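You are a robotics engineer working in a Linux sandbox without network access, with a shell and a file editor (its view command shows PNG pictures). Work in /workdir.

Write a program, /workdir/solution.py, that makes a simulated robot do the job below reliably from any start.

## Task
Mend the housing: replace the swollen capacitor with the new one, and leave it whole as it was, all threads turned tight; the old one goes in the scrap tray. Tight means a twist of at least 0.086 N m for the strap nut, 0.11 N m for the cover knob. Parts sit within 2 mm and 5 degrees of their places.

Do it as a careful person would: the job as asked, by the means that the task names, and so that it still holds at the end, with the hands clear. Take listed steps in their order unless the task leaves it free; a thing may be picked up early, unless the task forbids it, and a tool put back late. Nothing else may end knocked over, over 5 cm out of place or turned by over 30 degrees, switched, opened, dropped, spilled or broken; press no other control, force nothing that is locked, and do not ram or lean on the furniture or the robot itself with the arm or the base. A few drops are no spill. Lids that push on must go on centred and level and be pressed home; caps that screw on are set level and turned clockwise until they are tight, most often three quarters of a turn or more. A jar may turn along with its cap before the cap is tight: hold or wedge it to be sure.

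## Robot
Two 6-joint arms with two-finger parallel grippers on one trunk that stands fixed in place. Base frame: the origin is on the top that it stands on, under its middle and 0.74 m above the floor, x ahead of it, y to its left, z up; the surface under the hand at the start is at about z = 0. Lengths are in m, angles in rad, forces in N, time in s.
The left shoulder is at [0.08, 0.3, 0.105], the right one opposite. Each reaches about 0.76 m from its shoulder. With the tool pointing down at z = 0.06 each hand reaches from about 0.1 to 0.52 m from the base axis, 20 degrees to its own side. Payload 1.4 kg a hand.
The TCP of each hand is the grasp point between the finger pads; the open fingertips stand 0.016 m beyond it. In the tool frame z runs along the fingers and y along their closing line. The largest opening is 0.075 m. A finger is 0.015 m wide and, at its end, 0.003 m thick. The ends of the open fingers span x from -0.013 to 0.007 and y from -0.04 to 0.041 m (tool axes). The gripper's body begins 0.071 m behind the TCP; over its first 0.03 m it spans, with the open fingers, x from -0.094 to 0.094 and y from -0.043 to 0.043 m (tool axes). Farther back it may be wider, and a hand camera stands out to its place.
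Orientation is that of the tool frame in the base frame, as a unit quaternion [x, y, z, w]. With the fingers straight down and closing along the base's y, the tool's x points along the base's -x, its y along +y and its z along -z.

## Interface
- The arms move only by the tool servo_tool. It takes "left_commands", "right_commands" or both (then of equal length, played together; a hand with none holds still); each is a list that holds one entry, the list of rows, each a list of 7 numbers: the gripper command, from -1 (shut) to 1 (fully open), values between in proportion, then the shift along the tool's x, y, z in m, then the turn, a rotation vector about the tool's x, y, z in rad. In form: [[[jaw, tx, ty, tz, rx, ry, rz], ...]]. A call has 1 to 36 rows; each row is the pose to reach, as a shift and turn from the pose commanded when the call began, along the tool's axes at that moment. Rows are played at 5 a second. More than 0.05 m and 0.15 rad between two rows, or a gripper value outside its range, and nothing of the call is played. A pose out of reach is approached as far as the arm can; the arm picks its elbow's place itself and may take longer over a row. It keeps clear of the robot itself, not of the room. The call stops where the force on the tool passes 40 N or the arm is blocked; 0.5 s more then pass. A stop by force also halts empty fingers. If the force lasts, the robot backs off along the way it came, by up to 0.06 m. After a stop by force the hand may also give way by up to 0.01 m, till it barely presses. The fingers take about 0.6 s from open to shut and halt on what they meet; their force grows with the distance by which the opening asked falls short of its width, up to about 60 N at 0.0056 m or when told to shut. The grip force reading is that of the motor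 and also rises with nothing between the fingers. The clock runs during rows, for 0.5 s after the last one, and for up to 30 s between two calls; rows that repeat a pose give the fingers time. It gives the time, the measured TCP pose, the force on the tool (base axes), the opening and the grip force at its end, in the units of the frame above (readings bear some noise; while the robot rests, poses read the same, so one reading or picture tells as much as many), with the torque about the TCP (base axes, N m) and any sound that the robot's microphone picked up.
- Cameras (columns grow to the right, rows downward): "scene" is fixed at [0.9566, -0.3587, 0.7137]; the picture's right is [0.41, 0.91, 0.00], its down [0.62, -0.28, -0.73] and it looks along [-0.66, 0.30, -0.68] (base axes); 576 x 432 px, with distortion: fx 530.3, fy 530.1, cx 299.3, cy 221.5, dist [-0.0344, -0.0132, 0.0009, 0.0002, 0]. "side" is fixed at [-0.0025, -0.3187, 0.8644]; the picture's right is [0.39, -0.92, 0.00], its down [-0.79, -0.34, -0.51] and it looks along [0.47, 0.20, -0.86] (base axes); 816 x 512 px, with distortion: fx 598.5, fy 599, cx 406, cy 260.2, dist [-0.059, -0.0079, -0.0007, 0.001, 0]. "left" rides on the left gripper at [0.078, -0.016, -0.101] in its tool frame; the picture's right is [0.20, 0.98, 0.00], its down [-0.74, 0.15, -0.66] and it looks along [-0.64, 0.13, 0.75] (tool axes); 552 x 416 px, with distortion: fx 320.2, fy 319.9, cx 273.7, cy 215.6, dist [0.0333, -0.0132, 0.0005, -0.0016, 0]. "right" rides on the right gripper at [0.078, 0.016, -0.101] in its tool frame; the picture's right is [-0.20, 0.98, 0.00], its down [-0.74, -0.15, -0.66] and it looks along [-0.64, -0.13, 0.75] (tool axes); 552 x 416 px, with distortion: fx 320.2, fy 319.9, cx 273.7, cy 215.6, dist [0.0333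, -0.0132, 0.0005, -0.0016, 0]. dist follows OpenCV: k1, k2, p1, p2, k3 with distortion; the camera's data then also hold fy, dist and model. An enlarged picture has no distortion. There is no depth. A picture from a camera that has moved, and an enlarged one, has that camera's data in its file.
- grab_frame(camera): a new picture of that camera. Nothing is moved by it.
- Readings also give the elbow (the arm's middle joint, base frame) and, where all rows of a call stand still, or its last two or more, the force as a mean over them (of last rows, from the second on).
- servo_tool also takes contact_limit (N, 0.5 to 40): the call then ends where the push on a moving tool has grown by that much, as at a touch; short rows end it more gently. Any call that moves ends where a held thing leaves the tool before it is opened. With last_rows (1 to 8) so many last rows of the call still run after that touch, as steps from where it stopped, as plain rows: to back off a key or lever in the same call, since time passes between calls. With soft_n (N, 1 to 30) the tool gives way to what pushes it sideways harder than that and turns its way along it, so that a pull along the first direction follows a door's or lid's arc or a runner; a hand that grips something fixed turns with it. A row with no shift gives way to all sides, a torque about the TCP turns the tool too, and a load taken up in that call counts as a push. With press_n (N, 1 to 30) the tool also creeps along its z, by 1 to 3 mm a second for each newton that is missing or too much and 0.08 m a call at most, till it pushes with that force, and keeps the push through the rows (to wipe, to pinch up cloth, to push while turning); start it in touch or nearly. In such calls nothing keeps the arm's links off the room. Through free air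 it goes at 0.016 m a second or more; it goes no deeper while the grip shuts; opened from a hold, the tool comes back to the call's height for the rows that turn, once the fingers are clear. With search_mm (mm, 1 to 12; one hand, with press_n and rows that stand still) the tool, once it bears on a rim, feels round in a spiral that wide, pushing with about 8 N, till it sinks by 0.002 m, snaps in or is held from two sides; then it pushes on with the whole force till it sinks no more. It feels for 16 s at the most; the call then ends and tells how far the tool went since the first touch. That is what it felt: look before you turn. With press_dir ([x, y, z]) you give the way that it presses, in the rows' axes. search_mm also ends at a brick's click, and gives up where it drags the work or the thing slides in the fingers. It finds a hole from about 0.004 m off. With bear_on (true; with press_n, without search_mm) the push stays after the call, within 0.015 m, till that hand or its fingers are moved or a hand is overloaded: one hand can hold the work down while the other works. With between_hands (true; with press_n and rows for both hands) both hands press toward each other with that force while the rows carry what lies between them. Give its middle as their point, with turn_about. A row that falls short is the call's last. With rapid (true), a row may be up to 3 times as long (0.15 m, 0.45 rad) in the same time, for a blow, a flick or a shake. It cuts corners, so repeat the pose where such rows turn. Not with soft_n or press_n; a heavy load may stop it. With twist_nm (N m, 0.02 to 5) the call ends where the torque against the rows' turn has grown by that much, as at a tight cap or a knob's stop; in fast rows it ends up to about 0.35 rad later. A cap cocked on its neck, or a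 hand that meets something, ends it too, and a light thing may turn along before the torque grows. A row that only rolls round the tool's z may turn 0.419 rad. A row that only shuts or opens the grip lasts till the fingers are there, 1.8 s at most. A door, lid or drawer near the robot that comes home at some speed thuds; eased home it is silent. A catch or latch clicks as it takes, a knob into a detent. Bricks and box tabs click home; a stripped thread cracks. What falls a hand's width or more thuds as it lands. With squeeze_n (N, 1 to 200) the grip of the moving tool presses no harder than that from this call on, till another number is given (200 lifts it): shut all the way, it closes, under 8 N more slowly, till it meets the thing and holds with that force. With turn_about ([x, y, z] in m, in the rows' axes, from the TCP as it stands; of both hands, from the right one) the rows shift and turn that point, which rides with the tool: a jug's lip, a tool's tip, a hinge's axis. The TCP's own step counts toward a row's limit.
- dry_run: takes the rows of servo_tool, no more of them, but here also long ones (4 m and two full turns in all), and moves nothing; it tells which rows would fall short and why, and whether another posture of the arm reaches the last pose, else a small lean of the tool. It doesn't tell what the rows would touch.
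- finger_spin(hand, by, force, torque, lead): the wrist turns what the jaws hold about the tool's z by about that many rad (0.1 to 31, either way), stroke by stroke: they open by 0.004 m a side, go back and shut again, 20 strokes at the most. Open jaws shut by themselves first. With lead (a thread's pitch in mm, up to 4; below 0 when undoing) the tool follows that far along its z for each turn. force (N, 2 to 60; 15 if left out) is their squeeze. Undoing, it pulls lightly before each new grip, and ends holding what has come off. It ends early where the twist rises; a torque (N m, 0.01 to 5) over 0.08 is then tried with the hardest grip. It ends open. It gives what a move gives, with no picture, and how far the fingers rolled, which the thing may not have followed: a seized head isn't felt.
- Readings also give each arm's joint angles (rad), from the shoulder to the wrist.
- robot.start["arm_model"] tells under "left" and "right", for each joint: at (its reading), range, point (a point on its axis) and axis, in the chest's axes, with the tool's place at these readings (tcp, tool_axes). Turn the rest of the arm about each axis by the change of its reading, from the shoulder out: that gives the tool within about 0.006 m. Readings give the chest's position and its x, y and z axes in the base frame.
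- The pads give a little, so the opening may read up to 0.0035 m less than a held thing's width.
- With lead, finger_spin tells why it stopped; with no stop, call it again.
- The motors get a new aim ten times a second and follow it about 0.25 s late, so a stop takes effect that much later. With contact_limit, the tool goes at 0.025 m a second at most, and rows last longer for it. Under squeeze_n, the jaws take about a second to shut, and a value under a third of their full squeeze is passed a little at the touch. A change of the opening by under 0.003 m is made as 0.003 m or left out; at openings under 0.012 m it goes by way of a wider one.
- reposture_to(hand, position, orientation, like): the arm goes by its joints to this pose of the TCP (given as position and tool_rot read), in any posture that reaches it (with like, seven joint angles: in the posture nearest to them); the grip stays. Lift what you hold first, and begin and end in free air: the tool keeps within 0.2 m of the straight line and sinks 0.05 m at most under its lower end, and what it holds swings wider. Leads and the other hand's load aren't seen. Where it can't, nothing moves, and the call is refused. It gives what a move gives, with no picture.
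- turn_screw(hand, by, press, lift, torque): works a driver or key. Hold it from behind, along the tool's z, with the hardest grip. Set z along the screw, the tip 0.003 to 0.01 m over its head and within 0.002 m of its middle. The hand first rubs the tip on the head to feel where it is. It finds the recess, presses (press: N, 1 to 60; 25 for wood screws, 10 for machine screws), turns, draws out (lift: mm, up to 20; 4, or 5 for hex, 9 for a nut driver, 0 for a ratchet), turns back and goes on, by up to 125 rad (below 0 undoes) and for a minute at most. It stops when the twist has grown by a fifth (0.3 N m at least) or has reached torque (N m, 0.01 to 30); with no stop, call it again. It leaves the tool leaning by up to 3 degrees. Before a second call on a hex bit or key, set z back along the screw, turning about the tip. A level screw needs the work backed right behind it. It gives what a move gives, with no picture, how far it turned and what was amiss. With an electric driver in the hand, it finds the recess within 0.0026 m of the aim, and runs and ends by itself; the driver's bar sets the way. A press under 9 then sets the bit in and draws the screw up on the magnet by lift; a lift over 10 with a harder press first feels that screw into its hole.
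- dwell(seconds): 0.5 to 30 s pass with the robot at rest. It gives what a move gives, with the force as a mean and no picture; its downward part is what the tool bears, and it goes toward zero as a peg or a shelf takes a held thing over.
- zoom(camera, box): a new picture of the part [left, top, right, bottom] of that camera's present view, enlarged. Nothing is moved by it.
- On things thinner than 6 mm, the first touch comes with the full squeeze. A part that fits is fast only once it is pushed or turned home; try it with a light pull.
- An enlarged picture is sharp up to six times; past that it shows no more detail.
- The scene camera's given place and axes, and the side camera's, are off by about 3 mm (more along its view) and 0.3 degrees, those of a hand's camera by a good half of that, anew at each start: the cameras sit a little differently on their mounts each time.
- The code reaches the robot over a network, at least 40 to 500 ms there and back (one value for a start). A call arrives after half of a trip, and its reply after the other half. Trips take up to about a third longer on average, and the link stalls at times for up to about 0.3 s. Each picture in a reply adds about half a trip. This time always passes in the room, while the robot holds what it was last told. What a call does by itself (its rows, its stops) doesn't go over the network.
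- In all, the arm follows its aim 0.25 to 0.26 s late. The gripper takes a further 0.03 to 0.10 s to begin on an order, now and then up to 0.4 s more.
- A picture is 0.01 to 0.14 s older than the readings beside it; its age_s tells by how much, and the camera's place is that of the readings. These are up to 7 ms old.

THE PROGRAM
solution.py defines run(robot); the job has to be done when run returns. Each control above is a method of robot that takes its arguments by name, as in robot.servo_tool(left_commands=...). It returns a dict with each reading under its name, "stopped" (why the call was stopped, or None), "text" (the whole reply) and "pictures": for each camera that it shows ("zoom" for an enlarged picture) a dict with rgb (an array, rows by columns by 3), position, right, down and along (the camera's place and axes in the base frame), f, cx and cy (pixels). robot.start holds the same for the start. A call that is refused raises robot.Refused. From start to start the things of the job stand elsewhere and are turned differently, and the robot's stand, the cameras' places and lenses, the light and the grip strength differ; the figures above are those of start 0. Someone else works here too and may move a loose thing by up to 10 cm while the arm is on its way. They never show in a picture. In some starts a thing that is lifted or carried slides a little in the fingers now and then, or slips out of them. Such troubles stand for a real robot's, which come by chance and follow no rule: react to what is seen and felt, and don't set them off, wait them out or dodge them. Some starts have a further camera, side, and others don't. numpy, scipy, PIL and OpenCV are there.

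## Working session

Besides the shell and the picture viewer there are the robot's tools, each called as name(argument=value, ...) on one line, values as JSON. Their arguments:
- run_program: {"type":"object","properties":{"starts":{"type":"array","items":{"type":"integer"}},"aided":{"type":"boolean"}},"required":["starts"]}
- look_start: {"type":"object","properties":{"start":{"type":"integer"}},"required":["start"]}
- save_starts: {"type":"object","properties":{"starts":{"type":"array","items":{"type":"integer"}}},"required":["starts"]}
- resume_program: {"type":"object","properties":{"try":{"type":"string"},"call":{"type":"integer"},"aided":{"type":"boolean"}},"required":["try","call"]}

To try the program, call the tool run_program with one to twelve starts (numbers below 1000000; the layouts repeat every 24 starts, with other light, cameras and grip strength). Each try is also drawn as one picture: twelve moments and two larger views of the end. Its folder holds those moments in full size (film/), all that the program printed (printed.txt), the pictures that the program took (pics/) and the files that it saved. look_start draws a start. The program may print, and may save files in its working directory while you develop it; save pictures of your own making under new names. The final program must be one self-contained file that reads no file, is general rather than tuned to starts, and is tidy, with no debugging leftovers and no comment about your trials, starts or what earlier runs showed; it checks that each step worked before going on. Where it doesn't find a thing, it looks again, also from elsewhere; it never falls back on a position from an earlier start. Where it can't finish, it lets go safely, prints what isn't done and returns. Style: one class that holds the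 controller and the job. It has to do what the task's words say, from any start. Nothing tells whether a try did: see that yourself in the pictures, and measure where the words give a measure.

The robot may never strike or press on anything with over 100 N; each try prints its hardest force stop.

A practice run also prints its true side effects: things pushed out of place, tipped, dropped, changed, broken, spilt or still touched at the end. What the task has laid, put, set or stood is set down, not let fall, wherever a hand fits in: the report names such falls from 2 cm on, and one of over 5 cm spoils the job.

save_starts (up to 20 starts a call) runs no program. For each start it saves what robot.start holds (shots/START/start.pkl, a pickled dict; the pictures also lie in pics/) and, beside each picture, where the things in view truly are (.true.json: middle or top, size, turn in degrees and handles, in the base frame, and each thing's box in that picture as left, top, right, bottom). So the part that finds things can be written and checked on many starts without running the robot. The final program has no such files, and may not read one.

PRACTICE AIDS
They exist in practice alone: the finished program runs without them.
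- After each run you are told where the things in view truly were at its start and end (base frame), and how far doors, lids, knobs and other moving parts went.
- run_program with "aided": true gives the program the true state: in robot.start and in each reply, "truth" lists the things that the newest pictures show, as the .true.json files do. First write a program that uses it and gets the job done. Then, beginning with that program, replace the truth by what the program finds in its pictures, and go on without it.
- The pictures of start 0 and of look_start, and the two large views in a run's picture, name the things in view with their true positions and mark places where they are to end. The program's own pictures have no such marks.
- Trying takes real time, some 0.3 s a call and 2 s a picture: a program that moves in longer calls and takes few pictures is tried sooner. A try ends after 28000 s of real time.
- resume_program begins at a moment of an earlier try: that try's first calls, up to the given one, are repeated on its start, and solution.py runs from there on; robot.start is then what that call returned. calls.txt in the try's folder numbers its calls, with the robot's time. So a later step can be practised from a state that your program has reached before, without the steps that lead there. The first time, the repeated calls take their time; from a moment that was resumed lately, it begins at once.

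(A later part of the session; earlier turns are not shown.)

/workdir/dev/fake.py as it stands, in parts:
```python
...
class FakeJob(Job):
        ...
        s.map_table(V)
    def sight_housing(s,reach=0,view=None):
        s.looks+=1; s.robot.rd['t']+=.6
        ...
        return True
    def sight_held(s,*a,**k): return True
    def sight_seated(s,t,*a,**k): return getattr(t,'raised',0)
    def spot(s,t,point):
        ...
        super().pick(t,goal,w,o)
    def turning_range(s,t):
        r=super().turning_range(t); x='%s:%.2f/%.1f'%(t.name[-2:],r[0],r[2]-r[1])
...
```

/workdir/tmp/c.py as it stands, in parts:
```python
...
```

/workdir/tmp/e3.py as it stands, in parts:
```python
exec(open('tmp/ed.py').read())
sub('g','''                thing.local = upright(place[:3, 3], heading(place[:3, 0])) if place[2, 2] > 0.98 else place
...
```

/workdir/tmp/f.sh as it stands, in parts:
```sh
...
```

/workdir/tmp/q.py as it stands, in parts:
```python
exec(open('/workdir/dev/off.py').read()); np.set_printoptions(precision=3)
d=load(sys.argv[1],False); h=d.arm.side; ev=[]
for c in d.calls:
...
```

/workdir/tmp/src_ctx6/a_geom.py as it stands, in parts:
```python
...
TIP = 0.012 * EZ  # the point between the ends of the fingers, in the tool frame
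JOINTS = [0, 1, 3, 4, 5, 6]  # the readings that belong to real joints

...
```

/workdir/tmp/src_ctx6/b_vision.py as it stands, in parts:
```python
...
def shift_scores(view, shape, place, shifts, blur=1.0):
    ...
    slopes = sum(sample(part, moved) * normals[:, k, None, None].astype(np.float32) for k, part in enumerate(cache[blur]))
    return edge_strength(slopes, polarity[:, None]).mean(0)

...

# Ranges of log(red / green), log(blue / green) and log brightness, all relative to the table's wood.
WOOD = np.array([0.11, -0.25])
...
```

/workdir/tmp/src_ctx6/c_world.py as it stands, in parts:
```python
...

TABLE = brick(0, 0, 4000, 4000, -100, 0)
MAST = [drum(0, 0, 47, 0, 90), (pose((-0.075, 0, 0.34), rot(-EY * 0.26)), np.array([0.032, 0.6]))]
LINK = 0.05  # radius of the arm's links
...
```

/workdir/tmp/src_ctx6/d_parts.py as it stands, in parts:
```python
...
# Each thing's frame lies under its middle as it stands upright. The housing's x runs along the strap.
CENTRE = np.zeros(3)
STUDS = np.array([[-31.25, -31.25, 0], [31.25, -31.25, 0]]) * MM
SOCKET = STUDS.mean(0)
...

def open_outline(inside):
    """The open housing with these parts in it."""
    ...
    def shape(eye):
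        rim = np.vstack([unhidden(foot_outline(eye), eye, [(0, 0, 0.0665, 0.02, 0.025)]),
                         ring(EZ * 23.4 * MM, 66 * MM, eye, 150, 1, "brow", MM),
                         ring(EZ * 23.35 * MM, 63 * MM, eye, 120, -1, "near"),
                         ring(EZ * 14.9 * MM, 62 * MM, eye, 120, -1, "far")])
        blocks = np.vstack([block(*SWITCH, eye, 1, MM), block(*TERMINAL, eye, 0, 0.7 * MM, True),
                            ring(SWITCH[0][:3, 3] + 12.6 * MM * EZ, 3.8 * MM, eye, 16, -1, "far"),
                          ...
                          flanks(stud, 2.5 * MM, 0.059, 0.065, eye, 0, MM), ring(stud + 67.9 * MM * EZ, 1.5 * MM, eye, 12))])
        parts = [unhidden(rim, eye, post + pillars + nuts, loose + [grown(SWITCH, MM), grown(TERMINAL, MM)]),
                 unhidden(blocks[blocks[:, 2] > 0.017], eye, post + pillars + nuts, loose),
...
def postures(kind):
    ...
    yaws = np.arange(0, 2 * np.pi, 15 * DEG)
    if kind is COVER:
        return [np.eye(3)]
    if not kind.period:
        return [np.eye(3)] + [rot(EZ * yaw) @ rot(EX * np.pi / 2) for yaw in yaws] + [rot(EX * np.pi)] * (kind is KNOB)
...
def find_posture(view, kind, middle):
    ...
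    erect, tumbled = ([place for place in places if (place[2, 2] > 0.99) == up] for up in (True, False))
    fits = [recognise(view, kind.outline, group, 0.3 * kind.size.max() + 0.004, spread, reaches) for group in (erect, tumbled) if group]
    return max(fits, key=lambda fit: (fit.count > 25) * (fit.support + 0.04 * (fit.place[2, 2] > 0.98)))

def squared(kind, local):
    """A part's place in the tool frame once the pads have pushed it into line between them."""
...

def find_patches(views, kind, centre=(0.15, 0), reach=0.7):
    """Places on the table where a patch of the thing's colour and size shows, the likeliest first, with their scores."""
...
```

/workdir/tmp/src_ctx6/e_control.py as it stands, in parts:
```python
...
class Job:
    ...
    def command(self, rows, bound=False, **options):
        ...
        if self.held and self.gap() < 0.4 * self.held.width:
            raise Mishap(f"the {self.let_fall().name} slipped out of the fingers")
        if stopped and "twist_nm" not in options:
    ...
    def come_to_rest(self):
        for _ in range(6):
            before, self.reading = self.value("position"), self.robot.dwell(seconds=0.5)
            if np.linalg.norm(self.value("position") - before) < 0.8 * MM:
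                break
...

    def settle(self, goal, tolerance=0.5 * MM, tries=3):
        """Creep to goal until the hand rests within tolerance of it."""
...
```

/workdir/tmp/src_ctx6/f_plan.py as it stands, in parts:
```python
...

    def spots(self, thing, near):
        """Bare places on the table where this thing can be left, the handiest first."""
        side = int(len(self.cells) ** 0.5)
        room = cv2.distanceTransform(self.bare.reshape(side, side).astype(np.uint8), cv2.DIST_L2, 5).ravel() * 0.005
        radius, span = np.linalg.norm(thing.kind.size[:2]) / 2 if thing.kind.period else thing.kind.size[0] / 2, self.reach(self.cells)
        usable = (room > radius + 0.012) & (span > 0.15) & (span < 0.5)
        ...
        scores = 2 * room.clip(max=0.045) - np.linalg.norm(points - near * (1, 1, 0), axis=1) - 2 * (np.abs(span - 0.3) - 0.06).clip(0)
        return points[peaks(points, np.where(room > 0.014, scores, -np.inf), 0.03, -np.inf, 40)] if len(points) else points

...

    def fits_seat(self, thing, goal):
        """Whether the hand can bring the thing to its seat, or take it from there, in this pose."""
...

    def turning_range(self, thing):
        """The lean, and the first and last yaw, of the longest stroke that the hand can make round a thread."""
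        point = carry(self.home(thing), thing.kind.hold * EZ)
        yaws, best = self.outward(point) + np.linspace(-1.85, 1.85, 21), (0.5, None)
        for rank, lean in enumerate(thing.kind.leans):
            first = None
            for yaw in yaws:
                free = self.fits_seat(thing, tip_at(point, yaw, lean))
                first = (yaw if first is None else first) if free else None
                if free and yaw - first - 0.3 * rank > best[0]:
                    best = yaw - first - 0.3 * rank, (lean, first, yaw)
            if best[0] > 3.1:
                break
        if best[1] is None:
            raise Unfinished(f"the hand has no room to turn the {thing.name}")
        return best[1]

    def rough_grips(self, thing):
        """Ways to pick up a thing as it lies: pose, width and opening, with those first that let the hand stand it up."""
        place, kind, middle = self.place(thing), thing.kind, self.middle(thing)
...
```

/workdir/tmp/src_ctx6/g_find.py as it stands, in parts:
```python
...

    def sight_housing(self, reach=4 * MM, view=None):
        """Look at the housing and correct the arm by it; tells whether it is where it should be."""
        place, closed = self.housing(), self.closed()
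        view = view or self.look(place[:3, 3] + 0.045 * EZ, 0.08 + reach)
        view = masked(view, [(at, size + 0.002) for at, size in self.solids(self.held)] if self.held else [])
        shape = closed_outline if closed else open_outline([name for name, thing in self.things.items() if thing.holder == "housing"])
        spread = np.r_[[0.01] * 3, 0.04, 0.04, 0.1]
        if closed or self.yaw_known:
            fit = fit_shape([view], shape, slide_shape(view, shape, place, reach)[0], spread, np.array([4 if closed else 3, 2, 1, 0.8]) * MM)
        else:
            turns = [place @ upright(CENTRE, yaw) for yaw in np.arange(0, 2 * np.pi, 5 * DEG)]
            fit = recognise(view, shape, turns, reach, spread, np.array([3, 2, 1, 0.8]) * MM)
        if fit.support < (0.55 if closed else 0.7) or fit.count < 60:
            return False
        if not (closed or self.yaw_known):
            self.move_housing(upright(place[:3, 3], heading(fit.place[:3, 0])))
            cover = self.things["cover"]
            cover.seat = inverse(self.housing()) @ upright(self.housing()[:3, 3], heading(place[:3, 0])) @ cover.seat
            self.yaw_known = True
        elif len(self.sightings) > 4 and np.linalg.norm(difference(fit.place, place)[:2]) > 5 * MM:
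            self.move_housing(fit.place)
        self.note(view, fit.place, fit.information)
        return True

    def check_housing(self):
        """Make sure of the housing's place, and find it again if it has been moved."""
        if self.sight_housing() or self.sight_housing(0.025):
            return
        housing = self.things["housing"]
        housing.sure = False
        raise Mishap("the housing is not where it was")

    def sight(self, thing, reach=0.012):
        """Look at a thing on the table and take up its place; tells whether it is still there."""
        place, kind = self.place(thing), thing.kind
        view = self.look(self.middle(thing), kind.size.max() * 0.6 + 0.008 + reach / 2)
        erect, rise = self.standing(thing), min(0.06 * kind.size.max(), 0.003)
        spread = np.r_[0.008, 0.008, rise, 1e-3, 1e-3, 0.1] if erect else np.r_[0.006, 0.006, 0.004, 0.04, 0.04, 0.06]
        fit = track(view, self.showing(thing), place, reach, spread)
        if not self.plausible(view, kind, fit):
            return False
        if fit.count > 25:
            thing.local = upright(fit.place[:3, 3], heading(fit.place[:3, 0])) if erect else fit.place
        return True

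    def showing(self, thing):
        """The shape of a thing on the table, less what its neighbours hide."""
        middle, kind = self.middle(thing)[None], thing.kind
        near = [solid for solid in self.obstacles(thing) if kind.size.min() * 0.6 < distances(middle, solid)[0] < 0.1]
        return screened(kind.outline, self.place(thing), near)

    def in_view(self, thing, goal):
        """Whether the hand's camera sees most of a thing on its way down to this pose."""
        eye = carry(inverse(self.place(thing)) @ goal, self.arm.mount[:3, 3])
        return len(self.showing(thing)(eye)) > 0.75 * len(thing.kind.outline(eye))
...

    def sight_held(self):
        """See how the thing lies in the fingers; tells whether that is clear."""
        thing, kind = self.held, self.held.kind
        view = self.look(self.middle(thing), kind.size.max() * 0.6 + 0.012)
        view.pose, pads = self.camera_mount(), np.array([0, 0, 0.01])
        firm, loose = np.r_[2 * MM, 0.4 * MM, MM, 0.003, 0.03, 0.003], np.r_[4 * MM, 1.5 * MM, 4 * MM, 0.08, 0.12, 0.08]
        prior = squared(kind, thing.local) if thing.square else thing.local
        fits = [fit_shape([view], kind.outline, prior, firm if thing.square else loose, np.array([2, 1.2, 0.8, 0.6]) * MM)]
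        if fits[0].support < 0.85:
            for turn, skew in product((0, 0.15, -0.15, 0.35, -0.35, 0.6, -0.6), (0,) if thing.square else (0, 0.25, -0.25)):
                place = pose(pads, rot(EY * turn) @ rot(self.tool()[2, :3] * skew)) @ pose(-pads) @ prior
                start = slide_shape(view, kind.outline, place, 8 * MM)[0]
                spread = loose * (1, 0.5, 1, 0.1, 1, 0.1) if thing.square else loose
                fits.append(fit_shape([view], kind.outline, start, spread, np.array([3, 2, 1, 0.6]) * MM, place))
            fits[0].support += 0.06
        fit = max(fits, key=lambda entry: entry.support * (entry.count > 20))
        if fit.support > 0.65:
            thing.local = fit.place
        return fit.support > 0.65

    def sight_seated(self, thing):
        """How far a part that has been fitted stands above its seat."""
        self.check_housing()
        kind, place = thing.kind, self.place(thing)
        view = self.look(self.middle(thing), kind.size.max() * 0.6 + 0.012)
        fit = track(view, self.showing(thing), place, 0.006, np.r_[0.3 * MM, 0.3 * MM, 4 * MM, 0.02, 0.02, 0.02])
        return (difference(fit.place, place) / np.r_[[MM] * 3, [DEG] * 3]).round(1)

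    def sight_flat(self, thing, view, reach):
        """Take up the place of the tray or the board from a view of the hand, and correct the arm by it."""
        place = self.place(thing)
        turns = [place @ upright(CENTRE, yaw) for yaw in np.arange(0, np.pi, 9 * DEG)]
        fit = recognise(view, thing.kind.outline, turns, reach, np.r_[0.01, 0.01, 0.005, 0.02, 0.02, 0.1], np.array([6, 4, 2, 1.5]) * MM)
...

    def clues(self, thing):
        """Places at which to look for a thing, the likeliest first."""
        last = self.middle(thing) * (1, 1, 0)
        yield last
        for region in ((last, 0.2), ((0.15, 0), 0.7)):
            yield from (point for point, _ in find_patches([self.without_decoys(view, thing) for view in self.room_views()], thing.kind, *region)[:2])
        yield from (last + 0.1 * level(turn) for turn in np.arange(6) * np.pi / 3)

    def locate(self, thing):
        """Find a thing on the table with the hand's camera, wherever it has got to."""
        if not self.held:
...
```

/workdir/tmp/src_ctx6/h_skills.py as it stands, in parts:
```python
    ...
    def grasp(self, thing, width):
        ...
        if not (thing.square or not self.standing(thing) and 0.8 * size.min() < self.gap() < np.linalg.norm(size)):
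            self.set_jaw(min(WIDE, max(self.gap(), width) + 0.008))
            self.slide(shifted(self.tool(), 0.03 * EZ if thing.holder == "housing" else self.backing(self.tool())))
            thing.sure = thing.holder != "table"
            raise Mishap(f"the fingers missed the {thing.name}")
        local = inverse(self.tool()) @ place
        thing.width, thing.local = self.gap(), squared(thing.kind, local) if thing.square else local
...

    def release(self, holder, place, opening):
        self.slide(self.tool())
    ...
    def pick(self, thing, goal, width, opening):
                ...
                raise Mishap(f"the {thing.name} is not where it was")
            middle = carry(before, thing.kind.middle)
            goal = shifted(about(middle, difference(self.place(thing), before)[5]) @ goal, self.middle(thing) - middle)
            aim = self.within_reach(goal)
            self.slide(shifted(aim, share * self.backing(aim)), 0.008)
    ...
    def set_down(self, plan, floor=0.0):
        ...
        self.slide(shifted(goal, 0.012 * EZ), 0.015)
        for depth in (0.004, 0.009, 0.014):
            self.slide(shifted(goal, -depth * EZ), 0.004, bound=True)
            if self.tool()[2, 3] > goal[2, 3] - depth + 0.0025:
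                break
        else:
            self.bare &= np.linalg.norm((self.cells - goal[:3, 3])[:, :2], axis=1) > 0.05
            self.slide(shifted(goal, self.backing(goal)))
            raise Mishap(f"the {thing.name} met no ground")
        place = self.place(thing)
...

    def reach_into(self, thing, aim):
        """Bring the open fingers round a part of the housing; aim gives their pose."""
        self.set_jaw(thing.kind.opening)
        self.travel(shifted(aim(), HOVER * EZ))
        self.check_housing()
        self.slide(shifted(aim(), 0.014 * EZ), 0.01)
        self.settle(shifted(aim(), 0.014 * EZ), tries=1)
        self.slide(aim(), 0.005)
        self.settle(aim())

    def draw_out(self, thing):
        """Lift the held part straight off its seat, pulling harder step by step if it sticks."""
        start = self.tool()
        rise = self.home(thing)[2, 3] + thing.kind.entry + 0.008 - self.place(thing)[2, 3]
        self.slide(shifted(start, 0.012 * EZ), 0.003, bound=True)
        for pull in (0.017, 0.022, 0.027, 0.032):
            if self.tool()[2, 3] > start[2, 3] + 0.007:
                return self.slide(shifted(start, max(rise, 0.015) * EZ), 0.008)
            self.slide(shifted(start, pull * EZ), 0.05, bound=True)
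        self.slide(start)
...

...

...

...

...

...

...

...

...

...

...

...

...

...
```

```bash
cd /workdir; cat > tmp/e7.py <<'E'
exec(open('tmp/ed.py').read())
# ---- vision
sub('b','''    return edge_strength(slopes, polarity[:, None]).mean(0)''','''    return edge_strength(slopes, polarity[:, None]).sum(0) / (len(pixels) + 10)''')
sub('b','''# Ranges of log(red''','''def scan(view, shape, place, reach):
    """The best fit of a large round thing that stands anywhere within reach of this place."""
    places = [shifted(place, point) for point in lattice(CENTRE, reach, 0.04)]
    return recognise(view, shape, places, 0.03, np.r_[0.02, 0.02, 0.003, 1e-3, 1e-3, 1e-3], np.array([8, 5, 3, 2, 1.5]) * MM)


# Ranges of log(red''')
sub('a','''JOINTS = [''','''CENTRE = np.zeros(3)
JOINTS = [''')
sub('d','''CENTRE = np.zeros(3)
''','')
sub('c','''TABLE = brick(0, 0, 4000, 4000, -100, 0)
''','''def grounded(points, solids):
    """Points of the table, raised onto those solids over them that are low enough to lie on."""
    heights = np.zeros(len(points))
    for solid in solids:
        top = solid[0][2, 3] + solid[1][-1] / 2
        if top < 0.016:
            heights = np.maximum(heights, top * (distances(points + (top - MM) * EZ, solid) < 0))
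    return points + heights[:, None] * EZ


''')
sub('d','''def open_outline(inside):''','''def rim_outline(eye):
    return np.vstack([unhidden(foot_outline(eye), eye, [(0, 0, 0.0665, 0.02, 0.025)]),
                      ring(EZ * 23.4 * MM, 66 * MM, eye, 150, 1, "brow", MM),
                      ring(EZ * 23.35 * MM, 63 * MM, eye, 120, -1, "near"),
                      ring(EZ * 14.9 * MM, 62 * MM, eye, 120, -1, "far")])


def open_outline(inside):''')
sub('d','''        rim = np.vstack([unhidden(foot_outline(eye), eye, [(0, 0, 0.0665, 0.02, 0.025)]),
                         ring(EZ * 23.4 * MM, 66 * MM, eye, 150, 1, "brow", MM),
                         ring(EZ * 23.35 * MM, 63 * MM, eye, 120, -1, "near"),
                         ring(EZ * 14.9 * MM, 62 * MM, eye, 120, -1, "far")])
''','')
sub('d','parts = [unhidden(rim, eye,','parts = [unhidden(rim_outline(eye), eye,')
sub('d','''    if kind is COVER:
        return [np.eye(3)]
''','')
sub('d','''for group in (erect, tumbled) if group]''','''for group in (erect, tumbled)]''')
sub('d','''def squared(kind, local):''','''def aligned(kind, place, like):
    """The same place of a symmetric thing, turned about its own axis so as to be most like another."""
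    turn = heading(place[:3, :3].T @ like[:3, 0])
    return place @ upright(CENTRE, turn - wrap(turn, kind.period) if kind.period else turn)


def squared(kind, local):''')
redef('d','find_patches','''
def find_patches(views, kind, centre=(0.15, 0), reach=0.7, solids=()):
    """Places on the table or on these solids where a patch of the thing's colour and size shows, the likeliest first, with their scores."""
    points = grounded(lattice(centre, reach, kind.radii[0] / 2), solids)
    scores = sum(blob_scores(view, kind.colour, points + kind.middle[2] * EZ, *kind.radii) for view in views)
    return [(points[index], scores[index]) for index in peaks(points, scores, kind.radii[1], 0.15, 4)]
''')
# ---- control
sub('e','''    def settle(self,''','''    def rise(self, height):
        """Lift the hand straight up, as far toward this height as the arm can."""
        paths = (self.straight(shifted(self.tool(), share * height * EZ), 0.01) for share in (1, 0.8, 0.6, 0.3))
        self.play(next(filter(None, paths), []))

    def off(self, goal):
        """How far the fingertips are from where this pose has them."""
        return np.linalg.norm(carry(self.tool(), TIP) - carry(goal, TIP))

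    def settle(self,''')
# ---- planning
sub('f','''    def spots(self, thing, near):
        """Bare places on the table where this thing can be left, the handiest first."""
        side = int(len(self.cells) ** 0.5)
        room = cv2.distanceTransform(self.bare.reshape(side, side).astype(np.uint8), cv2.DIST_L2, 5).ravel() * 0.005
''','''    def depth_within(self, region):
        """For each cell of the table, how far it lies inside a region of cells."""
        return cv2.distanceTransform(region.reshape(int(len(region) ** 0.5), -1).astype(np.uint8), cv2.DIST_L2, 5).ravel() * 0.005

    def workspace(self):
        """The cells of the table from which the hand can take things: in its reach, and not behind the mast."""
        base, span = self.arm.points[0] * (1, 1, 0), self.reach(self.cells)
        rays = self.cells - base
        nearest = base + (rays @ -base / (span ** 2 + 1e-9)).clip(0, 1)[:, None] * rays
        return (np.linalg.norm(nearest, axis=1) > 0.1) & (self.reach(self.cells * (1, -1, 1)) > 0.12) & (span > 0.1) & (span < 0.57)

    def spots(self, thing, near):
        """Bare places on the table where this thing can be left, the handiest first."""
        room = self.depth_within(self.bare)
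''')
sub('f','''        return points[peaks(points, np.where(room''','''        scores += 1.5 * self.depth_within(self.workspace())[usable].clip(max=0.1)
        return points[peaks(points, np.where(room''')
redef('f','fits_seat','''
    def fits_seat(self, thing, goal, margin=0.2 * MM):
        """Whether the hand can bring the thing to its seat, or take it from there, in this pose."""
        kind = thing.kind
        return self.access(goal, (max(kind.entry + 0.008, HOVER) + kind.rest) * EZ, kind.opening, self.obstacles(thing), margin)
''')
redef('f','turning_range','''
    def turning_range(self, thing):
        """The lean, and the first and last yaw, of the longest stroke round a thread that has room to spare at both its ends."""
        point = carry(self.home(thing), thing.kind.hold * EZ)
        yaws, best = self.outward(point) + np.linspace(-1.85, 1.85, 21), (0.5, None)
        for rank, lean in enumerate(thing.kind.leans):
            first = None
            for yaw in yaws:
                if self.fits_seat(thing, tip_at(point, yaw, lean), 3.5 * MM):
                    first = yaw if first is None else first
                    best = max(best, (yaw - first - 0.3 * rank, (lean, first, yaw)), key=lambda entry: entry[0])
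                elif not self.fits_seat(thing, tip_at(point, yaw, lean)):
                    first = None
            if best[0] > 3.4 - 0.3 * rank:
                break
        if best[1] is None:
            raise Unfinished(f"the hand has no room to turn the {thing.name}")
        return best[1]
''')
# ---- looking
redef('g','sight_housing','''
    def sight_housing(self, reach=4 * MM, view=None):
        """Look at the housing and correct the arm by it; tells whether it is within reach of where it should be."""
        place, closed = self.housing(), self.closed()
        view = view or self.look(place[:3, 3] + 0.045 * EZ, 0.08 + reach)
        view = masked(view, [(at, size + 0.002) for at, size in self.solids(self.held)] if self.held else [])
        shape = closed_outline if closed else open_outline([name for name, thing in self.things.items() if thing.holder == "housing"])
        spread, reaches = np.r_[[0.01] * 3, 0.04, 0.04, 0.1], np.array([4 if closed else 3, 2, 1, 0.8]) * MM
        fit = fit_shape([view], shape, slide_shape(view, shape, place, reach)[0], spread, reaches)
        if not closed and (not self.yaw_known or fit.support < 0.7 and reach > 0.02):
            fit = recognise(view, shape, [place @ upright(CENTRE, yaw) for yaw in np.arange(0, 2 * np.pi, 5 * DEG)], reach, spread, reaches)
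        if fit.support < (0.55 if closed else 0.7) or fit.count < 60:
            return False
        change = difference(fit.place, place)
        if not (closed or self.yaw_known):
            self.move_housing(upright(place[:3, 3], heading(fit.place[:3, 0])))
            cover = self.things["cover"]
            cover.seat = inverse(self.housing()) @ place @ cover.seat
            self.yaw_known = True
        elif len(self.sightings) > 4 and (np.linalg.norm(change[:2]) > 5 * MM or abs(change[5]) > 4 * DEG):
            self.move_housing(fit.place)
        self.note(view, fit.place, fit.information)
        return True

    def scan_housing(self, views):
        """Take the housing to stand where its rim shows best in these views."""
        place, shape = self.housing(), closed_outline if self.closed() else rim_outline
        fits = [scan(self.without_decoys(view, self.things["housing"]), shape, place, 0.12) for view in views]
        fit = max(fits, key=lambda entry: entry.support * (entry.count > 60))
        if fit.support > 0.6 and fit.count > 60:
            self.move_housing(upright(fit.place[:3, 3], heading(place[:3, 0])))
''')
redef('g','sight','''
    def sight(self, thing, reach=0.012):
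        """Look at a thing on the table and take up its place; tells whether it is still there."""
        place, kind = self.place(thing), thing.kind
        view = self.look(self.middle(thing), kind.size.max() * 0.6 + 0.008 + reach / 2)
        rise = min(0.06 * kind.size.max(), 0.003)
        spread = np.r_[0.008, 0.008, rise, 1e-3, 1e-3, 0.1] if self.standing(thing) else np.r_[0.006, 0.006, 0.004, 0.04, 0.04, 0.06]
        fit = track(view, self.showing(thing), place, reach, spread)
        if fit.support < 0.85 and kind is not COVER:
            other = find_posture(view, kind, self.middle(thing))
            fit = other if other.support > fit.support + 0.1 and self.plausible(view, kind, other, 0.6) else fit
        if not self.plausible(view, kind, fit):
            return False
        if fit.count > 25:
            self.adopt(thing, fit.place)
        return True

    def adopt(self, thing, place):
        """Take it that a thing lies on the table as it was seen."""
        place = aligned(thing.kind, place, thing.local)
        thing.local = upright(place[:3, 3], heading(place[:3, 0])) if place[2, 2] > 0.985 else place
''')
redef('g','plausible','''
    def plausible(self, view, kind, fit, share=0.0):
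        """Whether a fit has enough edges, with this share of its outline in view, and the thing's colour within them."""
        place, size = kind.solids[-1]
        pixels = project(view, carry(fit.place, skin((place, 0.7 * size), size.max() / 4)))
        seen = in_sight(view, pixels)
        whole = len(kind.outline(carry(inverse(fit.place), view.pose[:3, 3])))
        coloured = kind is COVER or seen.any() and sample(tint(view, kind.colour), pixels[seen]).mean() > 0.15
        return fit.support > 0.65 and fit.count > share * whole and coloured
''')
redef('g','sight_held','''
    def sight_held(self):
        """See how the thing lies in the fingers, searching more widely as long as it does not fit; tells whether that is clear."""
        thing, kind = self.held, self.held.kind
        view = self.look(self.middle(thing), kind.size.max() * 0.6 + 0.012)
        view.pose, pads = self.camera_mount(), np.array([0, 0, 0.01])
        firm, loose = np.r_[2 * MM, 0.4 * MM, MM, 0.003, 0.03, 0.003], np.r_[4 * MM, 1.5 * MM, 4 * MM, 0.08, 0.12, 0.08]
        prior = squared(kind, thing.local) if thing.square else thing.local
        fit = fit_shape([view], kind.outline, prior, firm if thing.square else loose, np.array([2, 1.2, 0.8, 0.6]) * MM)
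        skews = [CENTRE] + [0.25 * sign * axis for axis in (EX, EZ) for sign in (1, -1)]
        for spread, tried in ((loose * (1, 0.5, 1, 0.1, 1, 0.1), skews[:1]), (loose, skews)):
            least = fit.support + 0.06
            for turn, skew in product((0, 0.15, -0.15, 0.35, -0.35, 0.6, -0.6), tried) if fit.support < 0.82 else ():
                place = pose(pads, rot(EY * turn) @ rot(skew)) @ pose(-pads) @ prior
                start = slide_shape(view, kind.outline, place, 0.012)[0]
                other = fit_shape([view], kind.outline, start, spread, np.array([3, 2, 1, 0.6]) * MM, place)
                if other.support > least and other.count > 20:
                    fit, least = other, other.support
        if fit.support > 0.65:
            thing.local = fit.place
            thing.square = np.linalg.norm(difference(squared(kind, fit.place), fit.place)[3:]) < 3 * DEG
        return fit.support > 0.65
''')
redef('g','sight_seated','''
    def sight_seated(self, thing):
        """How a part lies over its seat: its height and its tilt. One that is not there is taken to have fallen."""
        self.check_housing()
        kind, place = thing.kind, shifted(self.home(thing), thing.raised * EZ)
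        view = self.look(carry(place, kind.middle), kind.size.max() * 0.6 + 0.012)
        fit = track(view, self.showing(thing), place, 0.006, np.r_[0.3 * MM, 0.3 * MM, 4 * MM, 0.02, 0.02, 0.02])
        if fit.count > 25 and not self.plausible(view, kind, fit):
            self.lose(thing)
            raise Mishap(f"the {thing.name} is not in its place")
        return fit.place[2, 3] - self.home(thing)[2, 3], np.arccos(min(fit.place[2, 2], 1))
''')
redef('g','spot','''
    def patches(self, thing, view, point, reach):
        """Places near a point at which the view shows the thing's colour."""
        return [foot for foot, _ in find_patches([self.without_decoys(view, thing)], thing.kind, point, reach, self.obstacles(thing))]

    def spot(self, thing, point):
        """Look for a thing, lying in any way, round this point."""
        kind, wide, board = thing.kind, self.look(), self.things.get("board")
        if board and np.linalg.norm(self.middle(board) - point) < 0.13:
            self.sight_flat(board, wide, 0.025)
        if kind is TRAY:
            return any(self.sight_flat(thing, wide, 0.04, foot) for foot in self.patches(thing, wide, point, 0.14)[:3])
        if kind is COVER:
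            fit = scan(masked(wide, self.solids(self.things["housing"])[:1]), kind.outline, upright(point), 0.12)
            if self.plausible(wide, kind, fit, 0.5):
                self.adopt(thing, fit.place)
            return self.plausible(wide, kind, fit, 0.5)
        for foot in self.patches(thing, wide, point, 0.14)[:3]:
            if np.linalg.norm((foot - point)[:2]) > 0.035 and self.approach(self.vantages(foot + 0.01 * EZ, 0.1)) is not None:
                point = foot
                foot = next(iter(self.patches(thing, self.look(), foot, 0.025)), foot)
            if self.make_out(thing, foot + kind.middle[2] * EZ):
                return True
        return False

    def make_out(self, thing, middle):
        """Look closely at how a part lies about this point; tells whether it is there."""
        kind, fits = thing.kind, []
        while len(fits) < 2 and not (fits and fits[0].support > 0.9):
            view = self.look(middle, kind.size.max() * 0.6 + 0.02)
            fit = find_posture(view, kind, middle)
            if not self.plausible(view, kind, fit, 0.6):
                break
            fits.append(fit)
            middle = carry(fit.place, kind.middle)
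        if fits:
            self.adopt(thing, max(fits, key=lambda entry: entry.support).place)
        return bool(fits)
''')
sub('g','''    def sight_flat(self, thing, view, reach):
        """Take up the place of the tray or the board from a view of the hand, and correct the arm by it."""
        place = self.place(thing)
''','''    def sight_flat(self, thing, view, reach, point=None):
        """Take up the place of the tray or the board from a view of the hand, and correct the arm by it."""
        place = self.place(thing) if point is None else upright(point)
''')
redef('g','clues','''
    def clues(self, thing):
        """Places at which to look for a thing, the likeliest first."""
        last = self.middle(thing) * (1, 1, 0)
        yield last
        for region in ((last, 0.2), ((0.15, 0), 0.7)):
            views = [self.without_decoys(view, thing) for view in self.room_views()]
            yield from (point * (1, 1, 0) for point, _ in find_patches(views, thing.kind, *region, self.obstacles(thing))[:2])
        yield from (last + 0.1 * level(turn) for turn in np.arange(6) * np.pi / 3)
''')
# ---- skills
sub('h','''            self.set_jaw(min(WIDE, max(self.gap(), width) + 0.008))
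            self.slide(shifted(self.tool(), 0.03 * EZ if thing.holder == "housing" else self.backing(self.tool())))
            thing.sure = thing.holder != "table"
            raise Mishap(f"the fingers missed the {thing.name}")
''','''            self.missed(thing, width)
''')
sub('h','''    def release(self, holder''','''    def missed(self, thing, width):
        """Draw back from a thing that the fingers did not get hold of."""
        self.set_jaw(min(WIDE, max(self.gap(), width) + 0.007))
        if thing.holder == "housing":
            self.rise(HOVER)
            self.sight_seated(thing)
        else:
            thing.sure = False
            self.slide(shifted(self.tool(), self.backing(self.tool())))
        raise Mishap(f"the fingers missed the {thing.name}")

    def release(self, holder''')
redef('h','let_fall','''
    def lose(self, thing):
        """Note that a thing has fallen from where it was."""
        thing.local, thing.holder, thing.sure = flattened(self.place(thing)), "table", False
        self.held = None
''')
sub('e','''            raise Mishap(f"the {self.let_fall().name} slipped out of the fingers")''','''            name = self.held.name
            self.lose(self.held)
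            raise Mishap(f"the {name} slipped out of the fingers")''')
sub('h','''            middle = carry(before, thing.kind.middle)
            goal = shifted(about(middle, difference(self.place(thing), before)[5]) @ goal, self.middle(thing) - middle)
''','''            middle, turn = carry(before, thing.kind.middle), difference(self.place(thing), before)[3:]
            if np.linalg.norm(turn * (1, 1, 0.6)) > 0.25:
                raise Mishap(f"the {thing.name} lies otherwise than it seemed")
            goal = shifted(about(middle, turn[2]) @ goal, self.middle(thing) - middle)
''')
sub('h','''        for depth in (0.004, 0.009, 0.014):
            self.slide(shifted(goal, -depth * EZ), 0.004, bound=True)
            if self.tool()[2, 3] > goal[2, 3] - depth + 0.0025:
                break
        else:
            self.bare''','''        heights = (self.press(goal, depth, 0.004) + depth for depth in (0.004, 0.009, 0.014))
        if not any(height > 0.0025 for height in heights) or self.tool()[2, 3] > goal[2, 3] + 0.01:
            self.bare''')
sub('h','''met no ground''','''did not come to rest on the table''')
redef('h','reach_into','''
    def reach_into(self, thing, aim):
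        """Bring the open fingers round a part of the housing, never pushing on where they land on something; aim gives their pose."""
        self.set_jaw(thing.kind.opening)
        self.travel(shifted(aim(), HOVER * EZ))
        for _ in range(4):
            self.check_housing()
            self.slide(shifted(aim(), 0.014 * EZ), 0.01)
            self.settle(shifted(aim(), 0.014 * EZ), 0.7 * MM, 2)
            if self.press(aim(), 0, 0.005) < 0.003:
                return self.settle(aim(), tries=2)
            self.rise(HOVER - 0.005)
        raise Mishap(f"the fingers do not get round the {thing.name}")
''')
redef('h','draw_out','''
    def draw_out(self, thing):
        """Lift the held part straight off its seat, pulling harder step by step if it sticks."""
        start = self.tool()
        clear = self.home(thing)[2, 3] + thing.kind.entry + 0.008 - self.place(thing)[2, 3]
        for pull, pace in ((0.012, 0.003), (0.017, 0.05), (0.022, 0.05), (0.027, 0.05)):
            self.slide(self.within_reach(shifted(start, pull * EZ)), pace, bound=True)
            if self.tool()[2, 3] > start[2, 3] + 0.007:
                return self.rise(max(start[2, 3] + clear - self.tool()[2, 3], 0.003))
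        self.slide(start, bound=True)
        self.release("housing", thing.seat, thing.kind.opening)
        raise Mishap(f"the {thing.name} does not come off")
''')
redef('h','stroke','''
    def stroke(self, thing, grip, start, end, rise, pull=0.0, arch=0.0, step=0.27, **options):
        """Turn the hand round a thread from one yaw to another, holding its part at grip and following its rise."""
        axis, q, path = self.place_on_thread(thing), self.joints(), []
        count = int(abs(end - start) / step) + 1
        steps = [(share, arch * min(1, 4 * share, 4 - 4 * share)) for share in np.linspace(0, 1, count + 1)[1:]]
        for share, extra in steps + ([(1, pull / 2), (1, pull)] if pull else []):
            q = self.joints_for(upright(axis + (share * rise + extra) * EZ, start + share * (end - start)) @ grip, q, 0.005)
            if q is None:
                raise Mishap("a stroke is out of the arm's reach")
            path.append(q)
        return self.play(path, **({"rapid": True} if step > 0.14 else {}), **options)

    def regrip(self, thing, grip, yaw, look):
        """Bring the open fingers round a nut or the knob at this yaw, for the next stroke."""
        def aim():
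            return upright(self.place_on_thread(thing), yaw) @ grip

        if self.off(upright(self.place_on_thread(thing), self.hand_yaw()) @ grip) < 0.008:
            self.stroke(thing, grip, self.hand_yaw(), yaw, 0, arch=0.004, jaw=jaw_for(thing.kind.opening))
            if self.off(aim()) < 0.004:
                if look:
                    self.check_housing()
                self.settle(aim(), MM, 1)
                if self.off(aim()) < 0.003:
                    return
            self.rise(HOVER)
        self.reach_into(thing, aim)
''')
redef('h','unscrew','''
    def unscrew(self, thing):
        """Turn a nut or the knob until it comes off in the fingers."""
        kind = thing.kind
        lean, first, last = self.turning_range(thing)
        grip, rise = tip_at(kind.hold * EZ, 0, lean), kind.pitch * (last - first) / (2 * np.pi)
        for count in range(int(3 * kind.rest / rise)):
            self.regrip(thing, grip, first, count % 4 == 1)
            pull = 0.006 * (thing.raised + rise > 0.55 * kind.rest)
            self.stroke(thing, grip, first, last, rise, pull, jaw=-1.0, bound=True, squeeze_n=kind.squeeze)
            if self.gap() < 0.7 * kind.width:
                self.missed(thing, kind.width)
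            thing.raised = min(thing.raised + rise, kind.rest)
            if pull and self.tool()[2, 3] > self.place_on_thread(thing)[2] + grip[2, 3] + 0.6 * pull:
                thing.holder, thing.local, thing.width, thing.square, self.held = "hand", inverse(grip), self.gap(), True, thing
                return self.draw_out(thing)
        raise Unfinished(f"the {thing.name} does not come loose")
''')
sub('h','''        self.release("housing", thing.seat, kind.opening)
        self.slide(shifted(self.tool(), HOVER * EZ), 0.01)

    def start_thread''','''        self.release("housing", thing.seat, kind.opening)

    def start_thread''')
sub('h','''            self.stroke(thing, shifted(grip, -0.002 * EZ), start, first, 0, 0.009, bound=True)
            if self.tool()[2, 3] < (self.place_on_thread(thing) + grip[:3, 3])[2] + 0.003:
                return True
            self.slide(shifted(self.tool(), 0.005 * EZ))
''','''            thing.holder, thing.local, held, self.held = "housing", thing.seat, thing.local, None
            self.stroke(thing, shifted(grip, -0.002 * EZ), start, first, 0, 0.009, bound=True)
            thing.holder, thing.local, self.held = "hand", held, thing
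            if self.tool()[2, 3] < (self.place_on_thread(thing) + grip[:3, 3])[2] + 0.0035:
                return True
            self.slide(shifted(self.tool(), 0.005 * EZ))
''')
redef('h','tighten','''
    def tighten(self, thing):
        """Turn a nut or the knob down until its twist stops the hand twice running."""
        kind = thing.kind
        lean, first, last = self.turning_range(thing)
        grip, stops = tip_at(kind.hold * EZ, 0, lean), 0
        for count in range(int(3 * kind.rest / kind.pitch * 2 * np.pi / (last - first))):
            self.regrip(thing, grip, last, count % 4 == 1)
            drop = min(thing.raised, kind.pitch * (last - first) / (2 * np.pi))
            if thing.raised - drop > 0.8 * kind.pitch:
                options = dict(squeeze_n=kind.squeeze)
            else:
                options = dict(squeeze_n=40, step=0.07 if stops else 0.135, twist_nm=kind.twist)
            stopped = self.stroke(thing, grip, last, first, -drop, jaw=-1.0, bound=True, **options)
            if self.gap() < 0.7 * kind.width:
                self.missed(thing, kind.width)
            turned = last - self.hand_yaw()
            thing.raised = max(0.0, thing.raised - kind.pitch * turned / (2 * np.pi))
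            stops = stops + 1 if stopped and (turned < 0.6 or not stops) else int(bool(stopped))
            if stops == 2:
                return self.set_jaw(kind.opening)
        raise Unfinished(f"the {thing.name} does not get tight")
''')
redef('h','put_on','''
    def put_on(self, thing):
        """Fit a part, and take it off again for another try if it is seen not to sit right."""
        if thing.holder != "housing":
            self.fetch(thing)
            (self.start_thread if thing.kind.pitch else self.fit)(thing)
        if thing.kind.pitch:
            self.tighten(thing)
        self.rise(HOVER)
        height, tilt = self.sight_seated(thing)
        if height > 2.5 * MM or tilt > 5 * DEG:
            thing.raised = min(max(height, 0.0), thing.kind.rest)
            self.take_off(thing)
            raise Mishap(f"the {thing.name} did not sit right")
        self.reserved.pop(thing.name, None)
''')
redef('h','find_housing','''
    def find_housing(self):
        """Find the housing again after it has been moved."""
        self.withdraw()
        self.scan_housing(self.room_views())
        if self.held:
            self.park()
        self.set_jaw(WIDE)
        self.approach(self.vantages(self.housing()[:3, 3] + 0.06 * EZ, 0.15))
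        self.scan_housing([self.look()])
        self.things["housing"].sure = True
        self.study_housing()

    def recoil(self):
        """Let go of what is fixed, and lift the hand clear of where it was at work."""
        if not self.held and self.arm.jaw < 0 and self.gap() > (self.arm.jaw + 1) * WIDE / 2 + 0.003:
            self.set_jaw(self.gap() + 0.007)
        if self.tool()[2, 3] < 0.125:
            self.rise(HOVER)
''')
sub('h','''        for _ in range(6):
            try:
                if "housing"''','''        for count in range(8):
            try:
                if count:
                    self.recoil()
                if "housing"''')
sub('h','''        for step in ([self.park] if self.held else []) + [self.withdraw]:''','''        for step in [self.recoil] + ([self.park] if self.held else []) + [self.withdraw]:''')
E
python3 tmp/e7.py
cat > dev/mix.py <<'E'


# ---- development only
import pickle, time, traceback, glob, io, os, gzip
np.set_printoptions(precision=1, suppress=True, linewidth=170)
KINDS={k:globals()[k] for k in 'HOUSING TRAY BOARD LEAFLET COVER KNOB NUT STRAP CAPACITOR SWOLLEN'.split()}
class Pk(pickle.Pickler):
    def persistent_id(s,o): return next((k for k,v in KINDS.items() if v is o),None)
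class Un(pickle.Unpickler):
    def persistent_load(s,k): return KINDS[k]
class Proxy:
    def __init__(s,robot): s.r=robot; s.start=robot.start; s.Refused=robot.Refused; s.n=0; s.truth={}
    def __getattr__(s,k):
        f=getattr(s.r,k)
        def g(**a):
            r=f(**a); s.n+=1
            for k,t in enumerate(r.get('truth') or []): s.truth[t['name']+(str(k%2) if 'nut' in t['name'] else '')]=t
            return r
        return g
FITS=[]; _fit=fit_shape
def fit_shape(views,shape,*a,**k):
    f=_fit(views,shape,*a,**k); f.view=views[0]; f.shape=shape; FITS.append(f); del FITS[:-200]; return f
TRACE=open('trace.txt','w'); LOG=open('log.pkl','wb'); LASTV=[None]
def record(*x): Pk(LOG).dump(x); LOG.flush()
class Dev(Job):
    def __init__(s,robot,resume=None):
        robot=Proxy(robot); s.first=0; s.nv=0; s.t0=time.time()
        if resume:
            d=Un(gzip.open('/workdir/runs/%s/%d.ck'%resume,'rb')).load(); robot.start=dict(robot.start,**d.pop('start')); robot.n=d.pop('n'); vars(s).update(d); s.robot=robot; s.first=resume[1]
            for a in s.arms.values(): a.skin=hand_skin(a.mount)
            s.cells=lattice((0.15, 0), 0.7, 0.005)
        else: super().__init__(robot)
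    def log(s,*a): print('%d %.0f'%(s.robot.n,s.reading['t']),*a,file=TRACE,flush=True)
    def checkpoint(s,name):
        d={k:v for k,v in vars(s).items() if k not in('robot','t0','cells')}; d['reading']={k:v for k,v in s.reading.items() if k!='pictures'}
        for a in s.arms.values(): a.lens.rgb=a.lens.image=a.lens.blind=None
        with gzip.open('%s.ck'%name,'wb',1) as f: Pk(f).dump(dict(d,start=dict(s.robot.start,pictures=dict.fromkeys(s.robot.start['pictures'])),n=s.robot.n))
    def steps(s):
        def wrap_(k,words,step):
            def f(*a):
                if s.first<=k:
                    s.first=k+1; s.checkpoint(k); s.log('== STEP',k,words,'real %.0f'%(time.time()-s.t0))
                try: return step(*a)
                except (Mishap,Unfinished) as e:
                    s.log('!!',type(e).__name__,str(e)[:90],'@','>'.join(x.name for x in traceback.extract_tb(e.__traceback__)[1:] if x.name not in('g','f'))); s.checkpoint(100+s.robot.n); raise
            return f
        return [(w,wrap_(k,w,st),*n) for k,(w,st,*n) in enumerate(super().steps())][s.first:LAST]
    def look(s,*a,**k):
        v=super().look(*a,**k); v.n=s.nv=s.nv+1; v.call=s.robot.n; LASTV[0]=v
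        d={k:x for k,x in vars(v).items() if k not in('image','rgb','blind')}
        record('view',dict(d,rgb=cv2.imencode('.png',v.rgb)[1],blind=cv2.imencode('.png',v.blind)[1],mount=s.camera_mount(),truth=s.robot.truth)); return v
    def command(s,rows,bound=False,**o):
        try: return super().command(rows,bound,**o)
        finally:
            r=s.reading; h=s.arm.side; extra=[l for l in r['text'].split('\n') if 'heard' in l or 'short' in l]
            record('call',dict(n=s.robot.n,side=h,rows=rows,o=o,tool=s.tool(),lead=s.arm.lead,housing=s.housing(),rd={k:v for k,v in r.items() if k not in('pictures','truth')}))
            if extra or r['stopped'] and 'torque grew' not in r['stopped']: s.log('   call',str(r['stopped'])[:70],*[x[-90:] for x in extra],'F',np.array(r[h+'_wrist_force']))
    def press(s,goal,depth,*a,**k):
        h=super().press(goal,depth,*a,**k); s.log('  press %.0f -> %.1f'%(depth*1e3,h*1e3),'off',difference(s.tool(),goal)[:2]*1e3,'F',s.value('wrist_force'),sys._getframe(1).f_code.co_name); return h
    def grasp(s,t,w):
        s.log(' grasp',t.name,'lean %.0f r %.0f'%(np.arccos(-s.tool()[2,2])/DEG,s.reach(s.tool()[:3,3])*1e3))
        super().grasp(t,w); s.log('   gap %.1f/%.1f'%(s.gap()*1e3,w*1e3))
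    def missed(s,t,w): s.log('   MISS gap %.1f/%.1f'%(s.gap()*1e3,w*1e3)); super().missed(t,w)
    def reach_into(s,t,aim): s.log('  reach_into'); super().reach_into(t,aim)
    def turning_range(s,t):
        r=super().turning_range(t); s.log('  range lean %.2f span %.2f'%(r[0],r[2]-r[1])); return r
    def release(s,holder,place,o):
        s.log(' release',s.held.name,holder,place[:3,3]*1e3,'tilt %.0f'%(np.arccos(min(1,place[2,2]))/DEG)); super().release(holder,place,o)
    def stroke(s,t,grip,a,b,rise,pull=0.0,*x,**k):
        r=super().stroke(t,grip,a,b,rise,pull,*x,**k); d=carry(s.tool(),TIP)-s.place_on_thread(t)-t.kind.hold*EZ
        s.log('  %s %.2f pull %.0f raised %.1f d%s gap %.1f Tz %.2f'%('stroke' if k.get('bound') else 'back',s.hand_yaw()-a,pull*1e3,t.raised*1e3,d*1e3,s.gap()*1e3,s.value('wrist_torque')[2]),'STOP' if r else '')
        return r
import sys
def traced(name,what):
    def g(s,*a,**k):
        t=s.things['housing'] if what=='housing' else s.held if what=='held' else a[0] if what=='arg' else None
        FITS.clear(); P=(t.local if what=='held' else s.place(t)) if t else None; r='raised'
        try: r=getattr(Job,name)(s,*a,**k); return r
        finally:
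            out=''; v=LASTV[0]
            if t: Q=t.local if what=='held' else s.place(t); d=difference(Q,P); out='%s d%s r%s'%(t.name,d[:3]*1e3,d[3:]/DEG)
            F=[f for f in FITS if f.view.rgb is v.rgb]
            if F:
                f=next((f for f in F if t and np.allclose(f.place[:3,3],t.local[:3,3])),None) or max(F[-(3 if name=='sight_seated' else 12):],key=lambda f:f.support)
                im=v.rgb.copy(); im[v.blind>0]=(im[v.blind>0]*.7+[40,0,40]).astype(np.uint8)
                for u in trace(f.view,f.shape,f.place)[1]: cv2.circle(im,tuple(np.round(u*16).astype(int)),16,(0,255,0),-1,cv2.LINE_AA,4)
                cv2.imwrite('v%03d.jpg'%v.n,im[...,::-1]); out+=' sup %.2f n%d v%d'%(f.support,f.count,v.n)
            if t: record('sight',dict(fn=name,name=t.name,kind=t.kind,prior=P,after=Q,v=v.n,square=getattr(t,'square',None)))
            if what in('arg','housing'):
                m=s.middle(t); c=[x for n,x in s.robot.truth.items() if 'centre' in x and {'old':'swollen','housing':'brown'}.get(t.name.split()[0],t.name.split()[0]) in n and not(t.name=='cover' and 'knob' in n)]
                if c:
                    x=min(c,key=lambda x:np.linalg.norm(m-x['centre'])); out+=' err%s'%((m-x['centre'])*1e3).round()
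                    if x['tilt'] or Q[2,2]<.99: out+=' tilt %.0f/%.0f'%(np.arccos(min(1,Q[2,2]))/DEG,x['tilt'])
            if what=='housing' and s.sightings: out+=' mis %.0f'%s.sightings[-1].misfit
            s.log('  '+name,'' if r is True or r is np.True_ or r is None else 'h %.1f tilt %.1f'%(r[0]*1e3,r[1]/DEG) if isinstance(r,tuple) else str(r),out); FITS.clear()
    setattr(Dev,name,g)
for n,w in(('sight_housing','housing'),('scan_housing','housing'),('sight_held','held'),('sight','arg'),('make_out','arg'),('spot','arg'),('sight_flat','arg'),('find_camera',None),('sight_seated','arg')):
    if hasattr(Job,n): traced(n,w)
RESUME=None; LAST=None
def run(robot):
    j=Dev(robot,RESUME)
    try: j.mend()
    finally: j.log('== END')
E
cat >> dev/off.py <<'E'
def load(run,images=True):
    f=open(glob.glob(f'/workdir/runs/{run}/log.pkl')[0],'rb'); d=SimpleNamespace(views={},calls=[],sights=[])
    while True:
        try: k,x=Un(f).load()
        except Exception: break
        if k=='call': d.calls.append(x)
        elif k=='sight': d.sights.append(SimpleNamespace(**x))
        else: v=d.views[x['n']]=SimpleNamespace(**x); v.packed=True; images and unpack(v)
    return d
def unpack(v):
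    if v.packed: v.rgb=cv2.imdecode(v.rgb,-1); v.blind=cv2.imdecode(v.blind,-1); v.image=cv2.GaussianBlur(np.log(v.rgb.astype(np.float32)+16),(0,0),0.9); v.packed=False
    return v
E
sed -i 's/; h=d.arm.side//; s/r=c\[.rd.\];/r=c["rd"]; h=c["side"];/' tmp/c.py tmp/q.py; sed -i '$d' tmp/q.py
cat > tmp/r.sh <<'E'
# r.sh run step [last]: build for a resume
cd /workdir; echo "RESUME=('$1',$2); LAST=${3:-None}" > tmp/cfg.py; ./mk.sh dev/mix.py tmp/cfg.py $4; grep -m1 "STEP $2 " runs/$1/trace.txt
E
sed -i 's/def sight_seated(s,t,\*a,\*\*k): return getattr(t,.raised.,0)/def sight_seated(s,t,*a,**k): return 0,0/' dev/fake.py
./mk.sh dev/mix.py; bash tmp/f.sh 19 1 11 8
```

```text
ok
19 r OK | sim 1005 calls 417 cpu 40 | [r660 l50 ro2 s82 o53] new>r256L90 [r229 l51 ro-35 s39 o54] new>r243 ob:0.22/3.3 kno>r240 cov>r372  1:0.22/3.1 nut>r286  2:0.22/3.1 nut>r357 str>r460 old>r257
11 l OK | sim 1039 calls 444 cpu 84 | [r544 l28 ro1 s118 o54] new>r230L90 [r252 l20 ro-0 s110 o54] new>r221L90 [r239 l20 ro-91 s90 o53] new>r255L90 [r228 l51 ro-35 s39 o54] new>r249 ob:0.22/3.3 kno>r357 cov>r241  1:0.22/3.1 nut>r336  2:0.22/3.1 nut>r374 str>r216 old>r208
1 l OK | sim 998 calls 417 cpu 43 | [r241 l0 ro-91 s90 o54] new>r255L90 [r237 l51 ro-60 s39 o54] new>r244 ob:0.22/3.3 kno>r362 cov>r241  1:0.22/3.1 nut>r373  2:0.22/3.1 nut>r301 str>r405 old>r603L26
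8 l OK | sim 946 calls 371 cpu 47 | [r203 l56 ro-45 s41 o54] new>r333 ob:0.22/3.7 kno>r364 cov>r435  1:0.30/3.1 nut>r277  2:0.22/3.1 nut>r241 str>r180 old>r553L17
```

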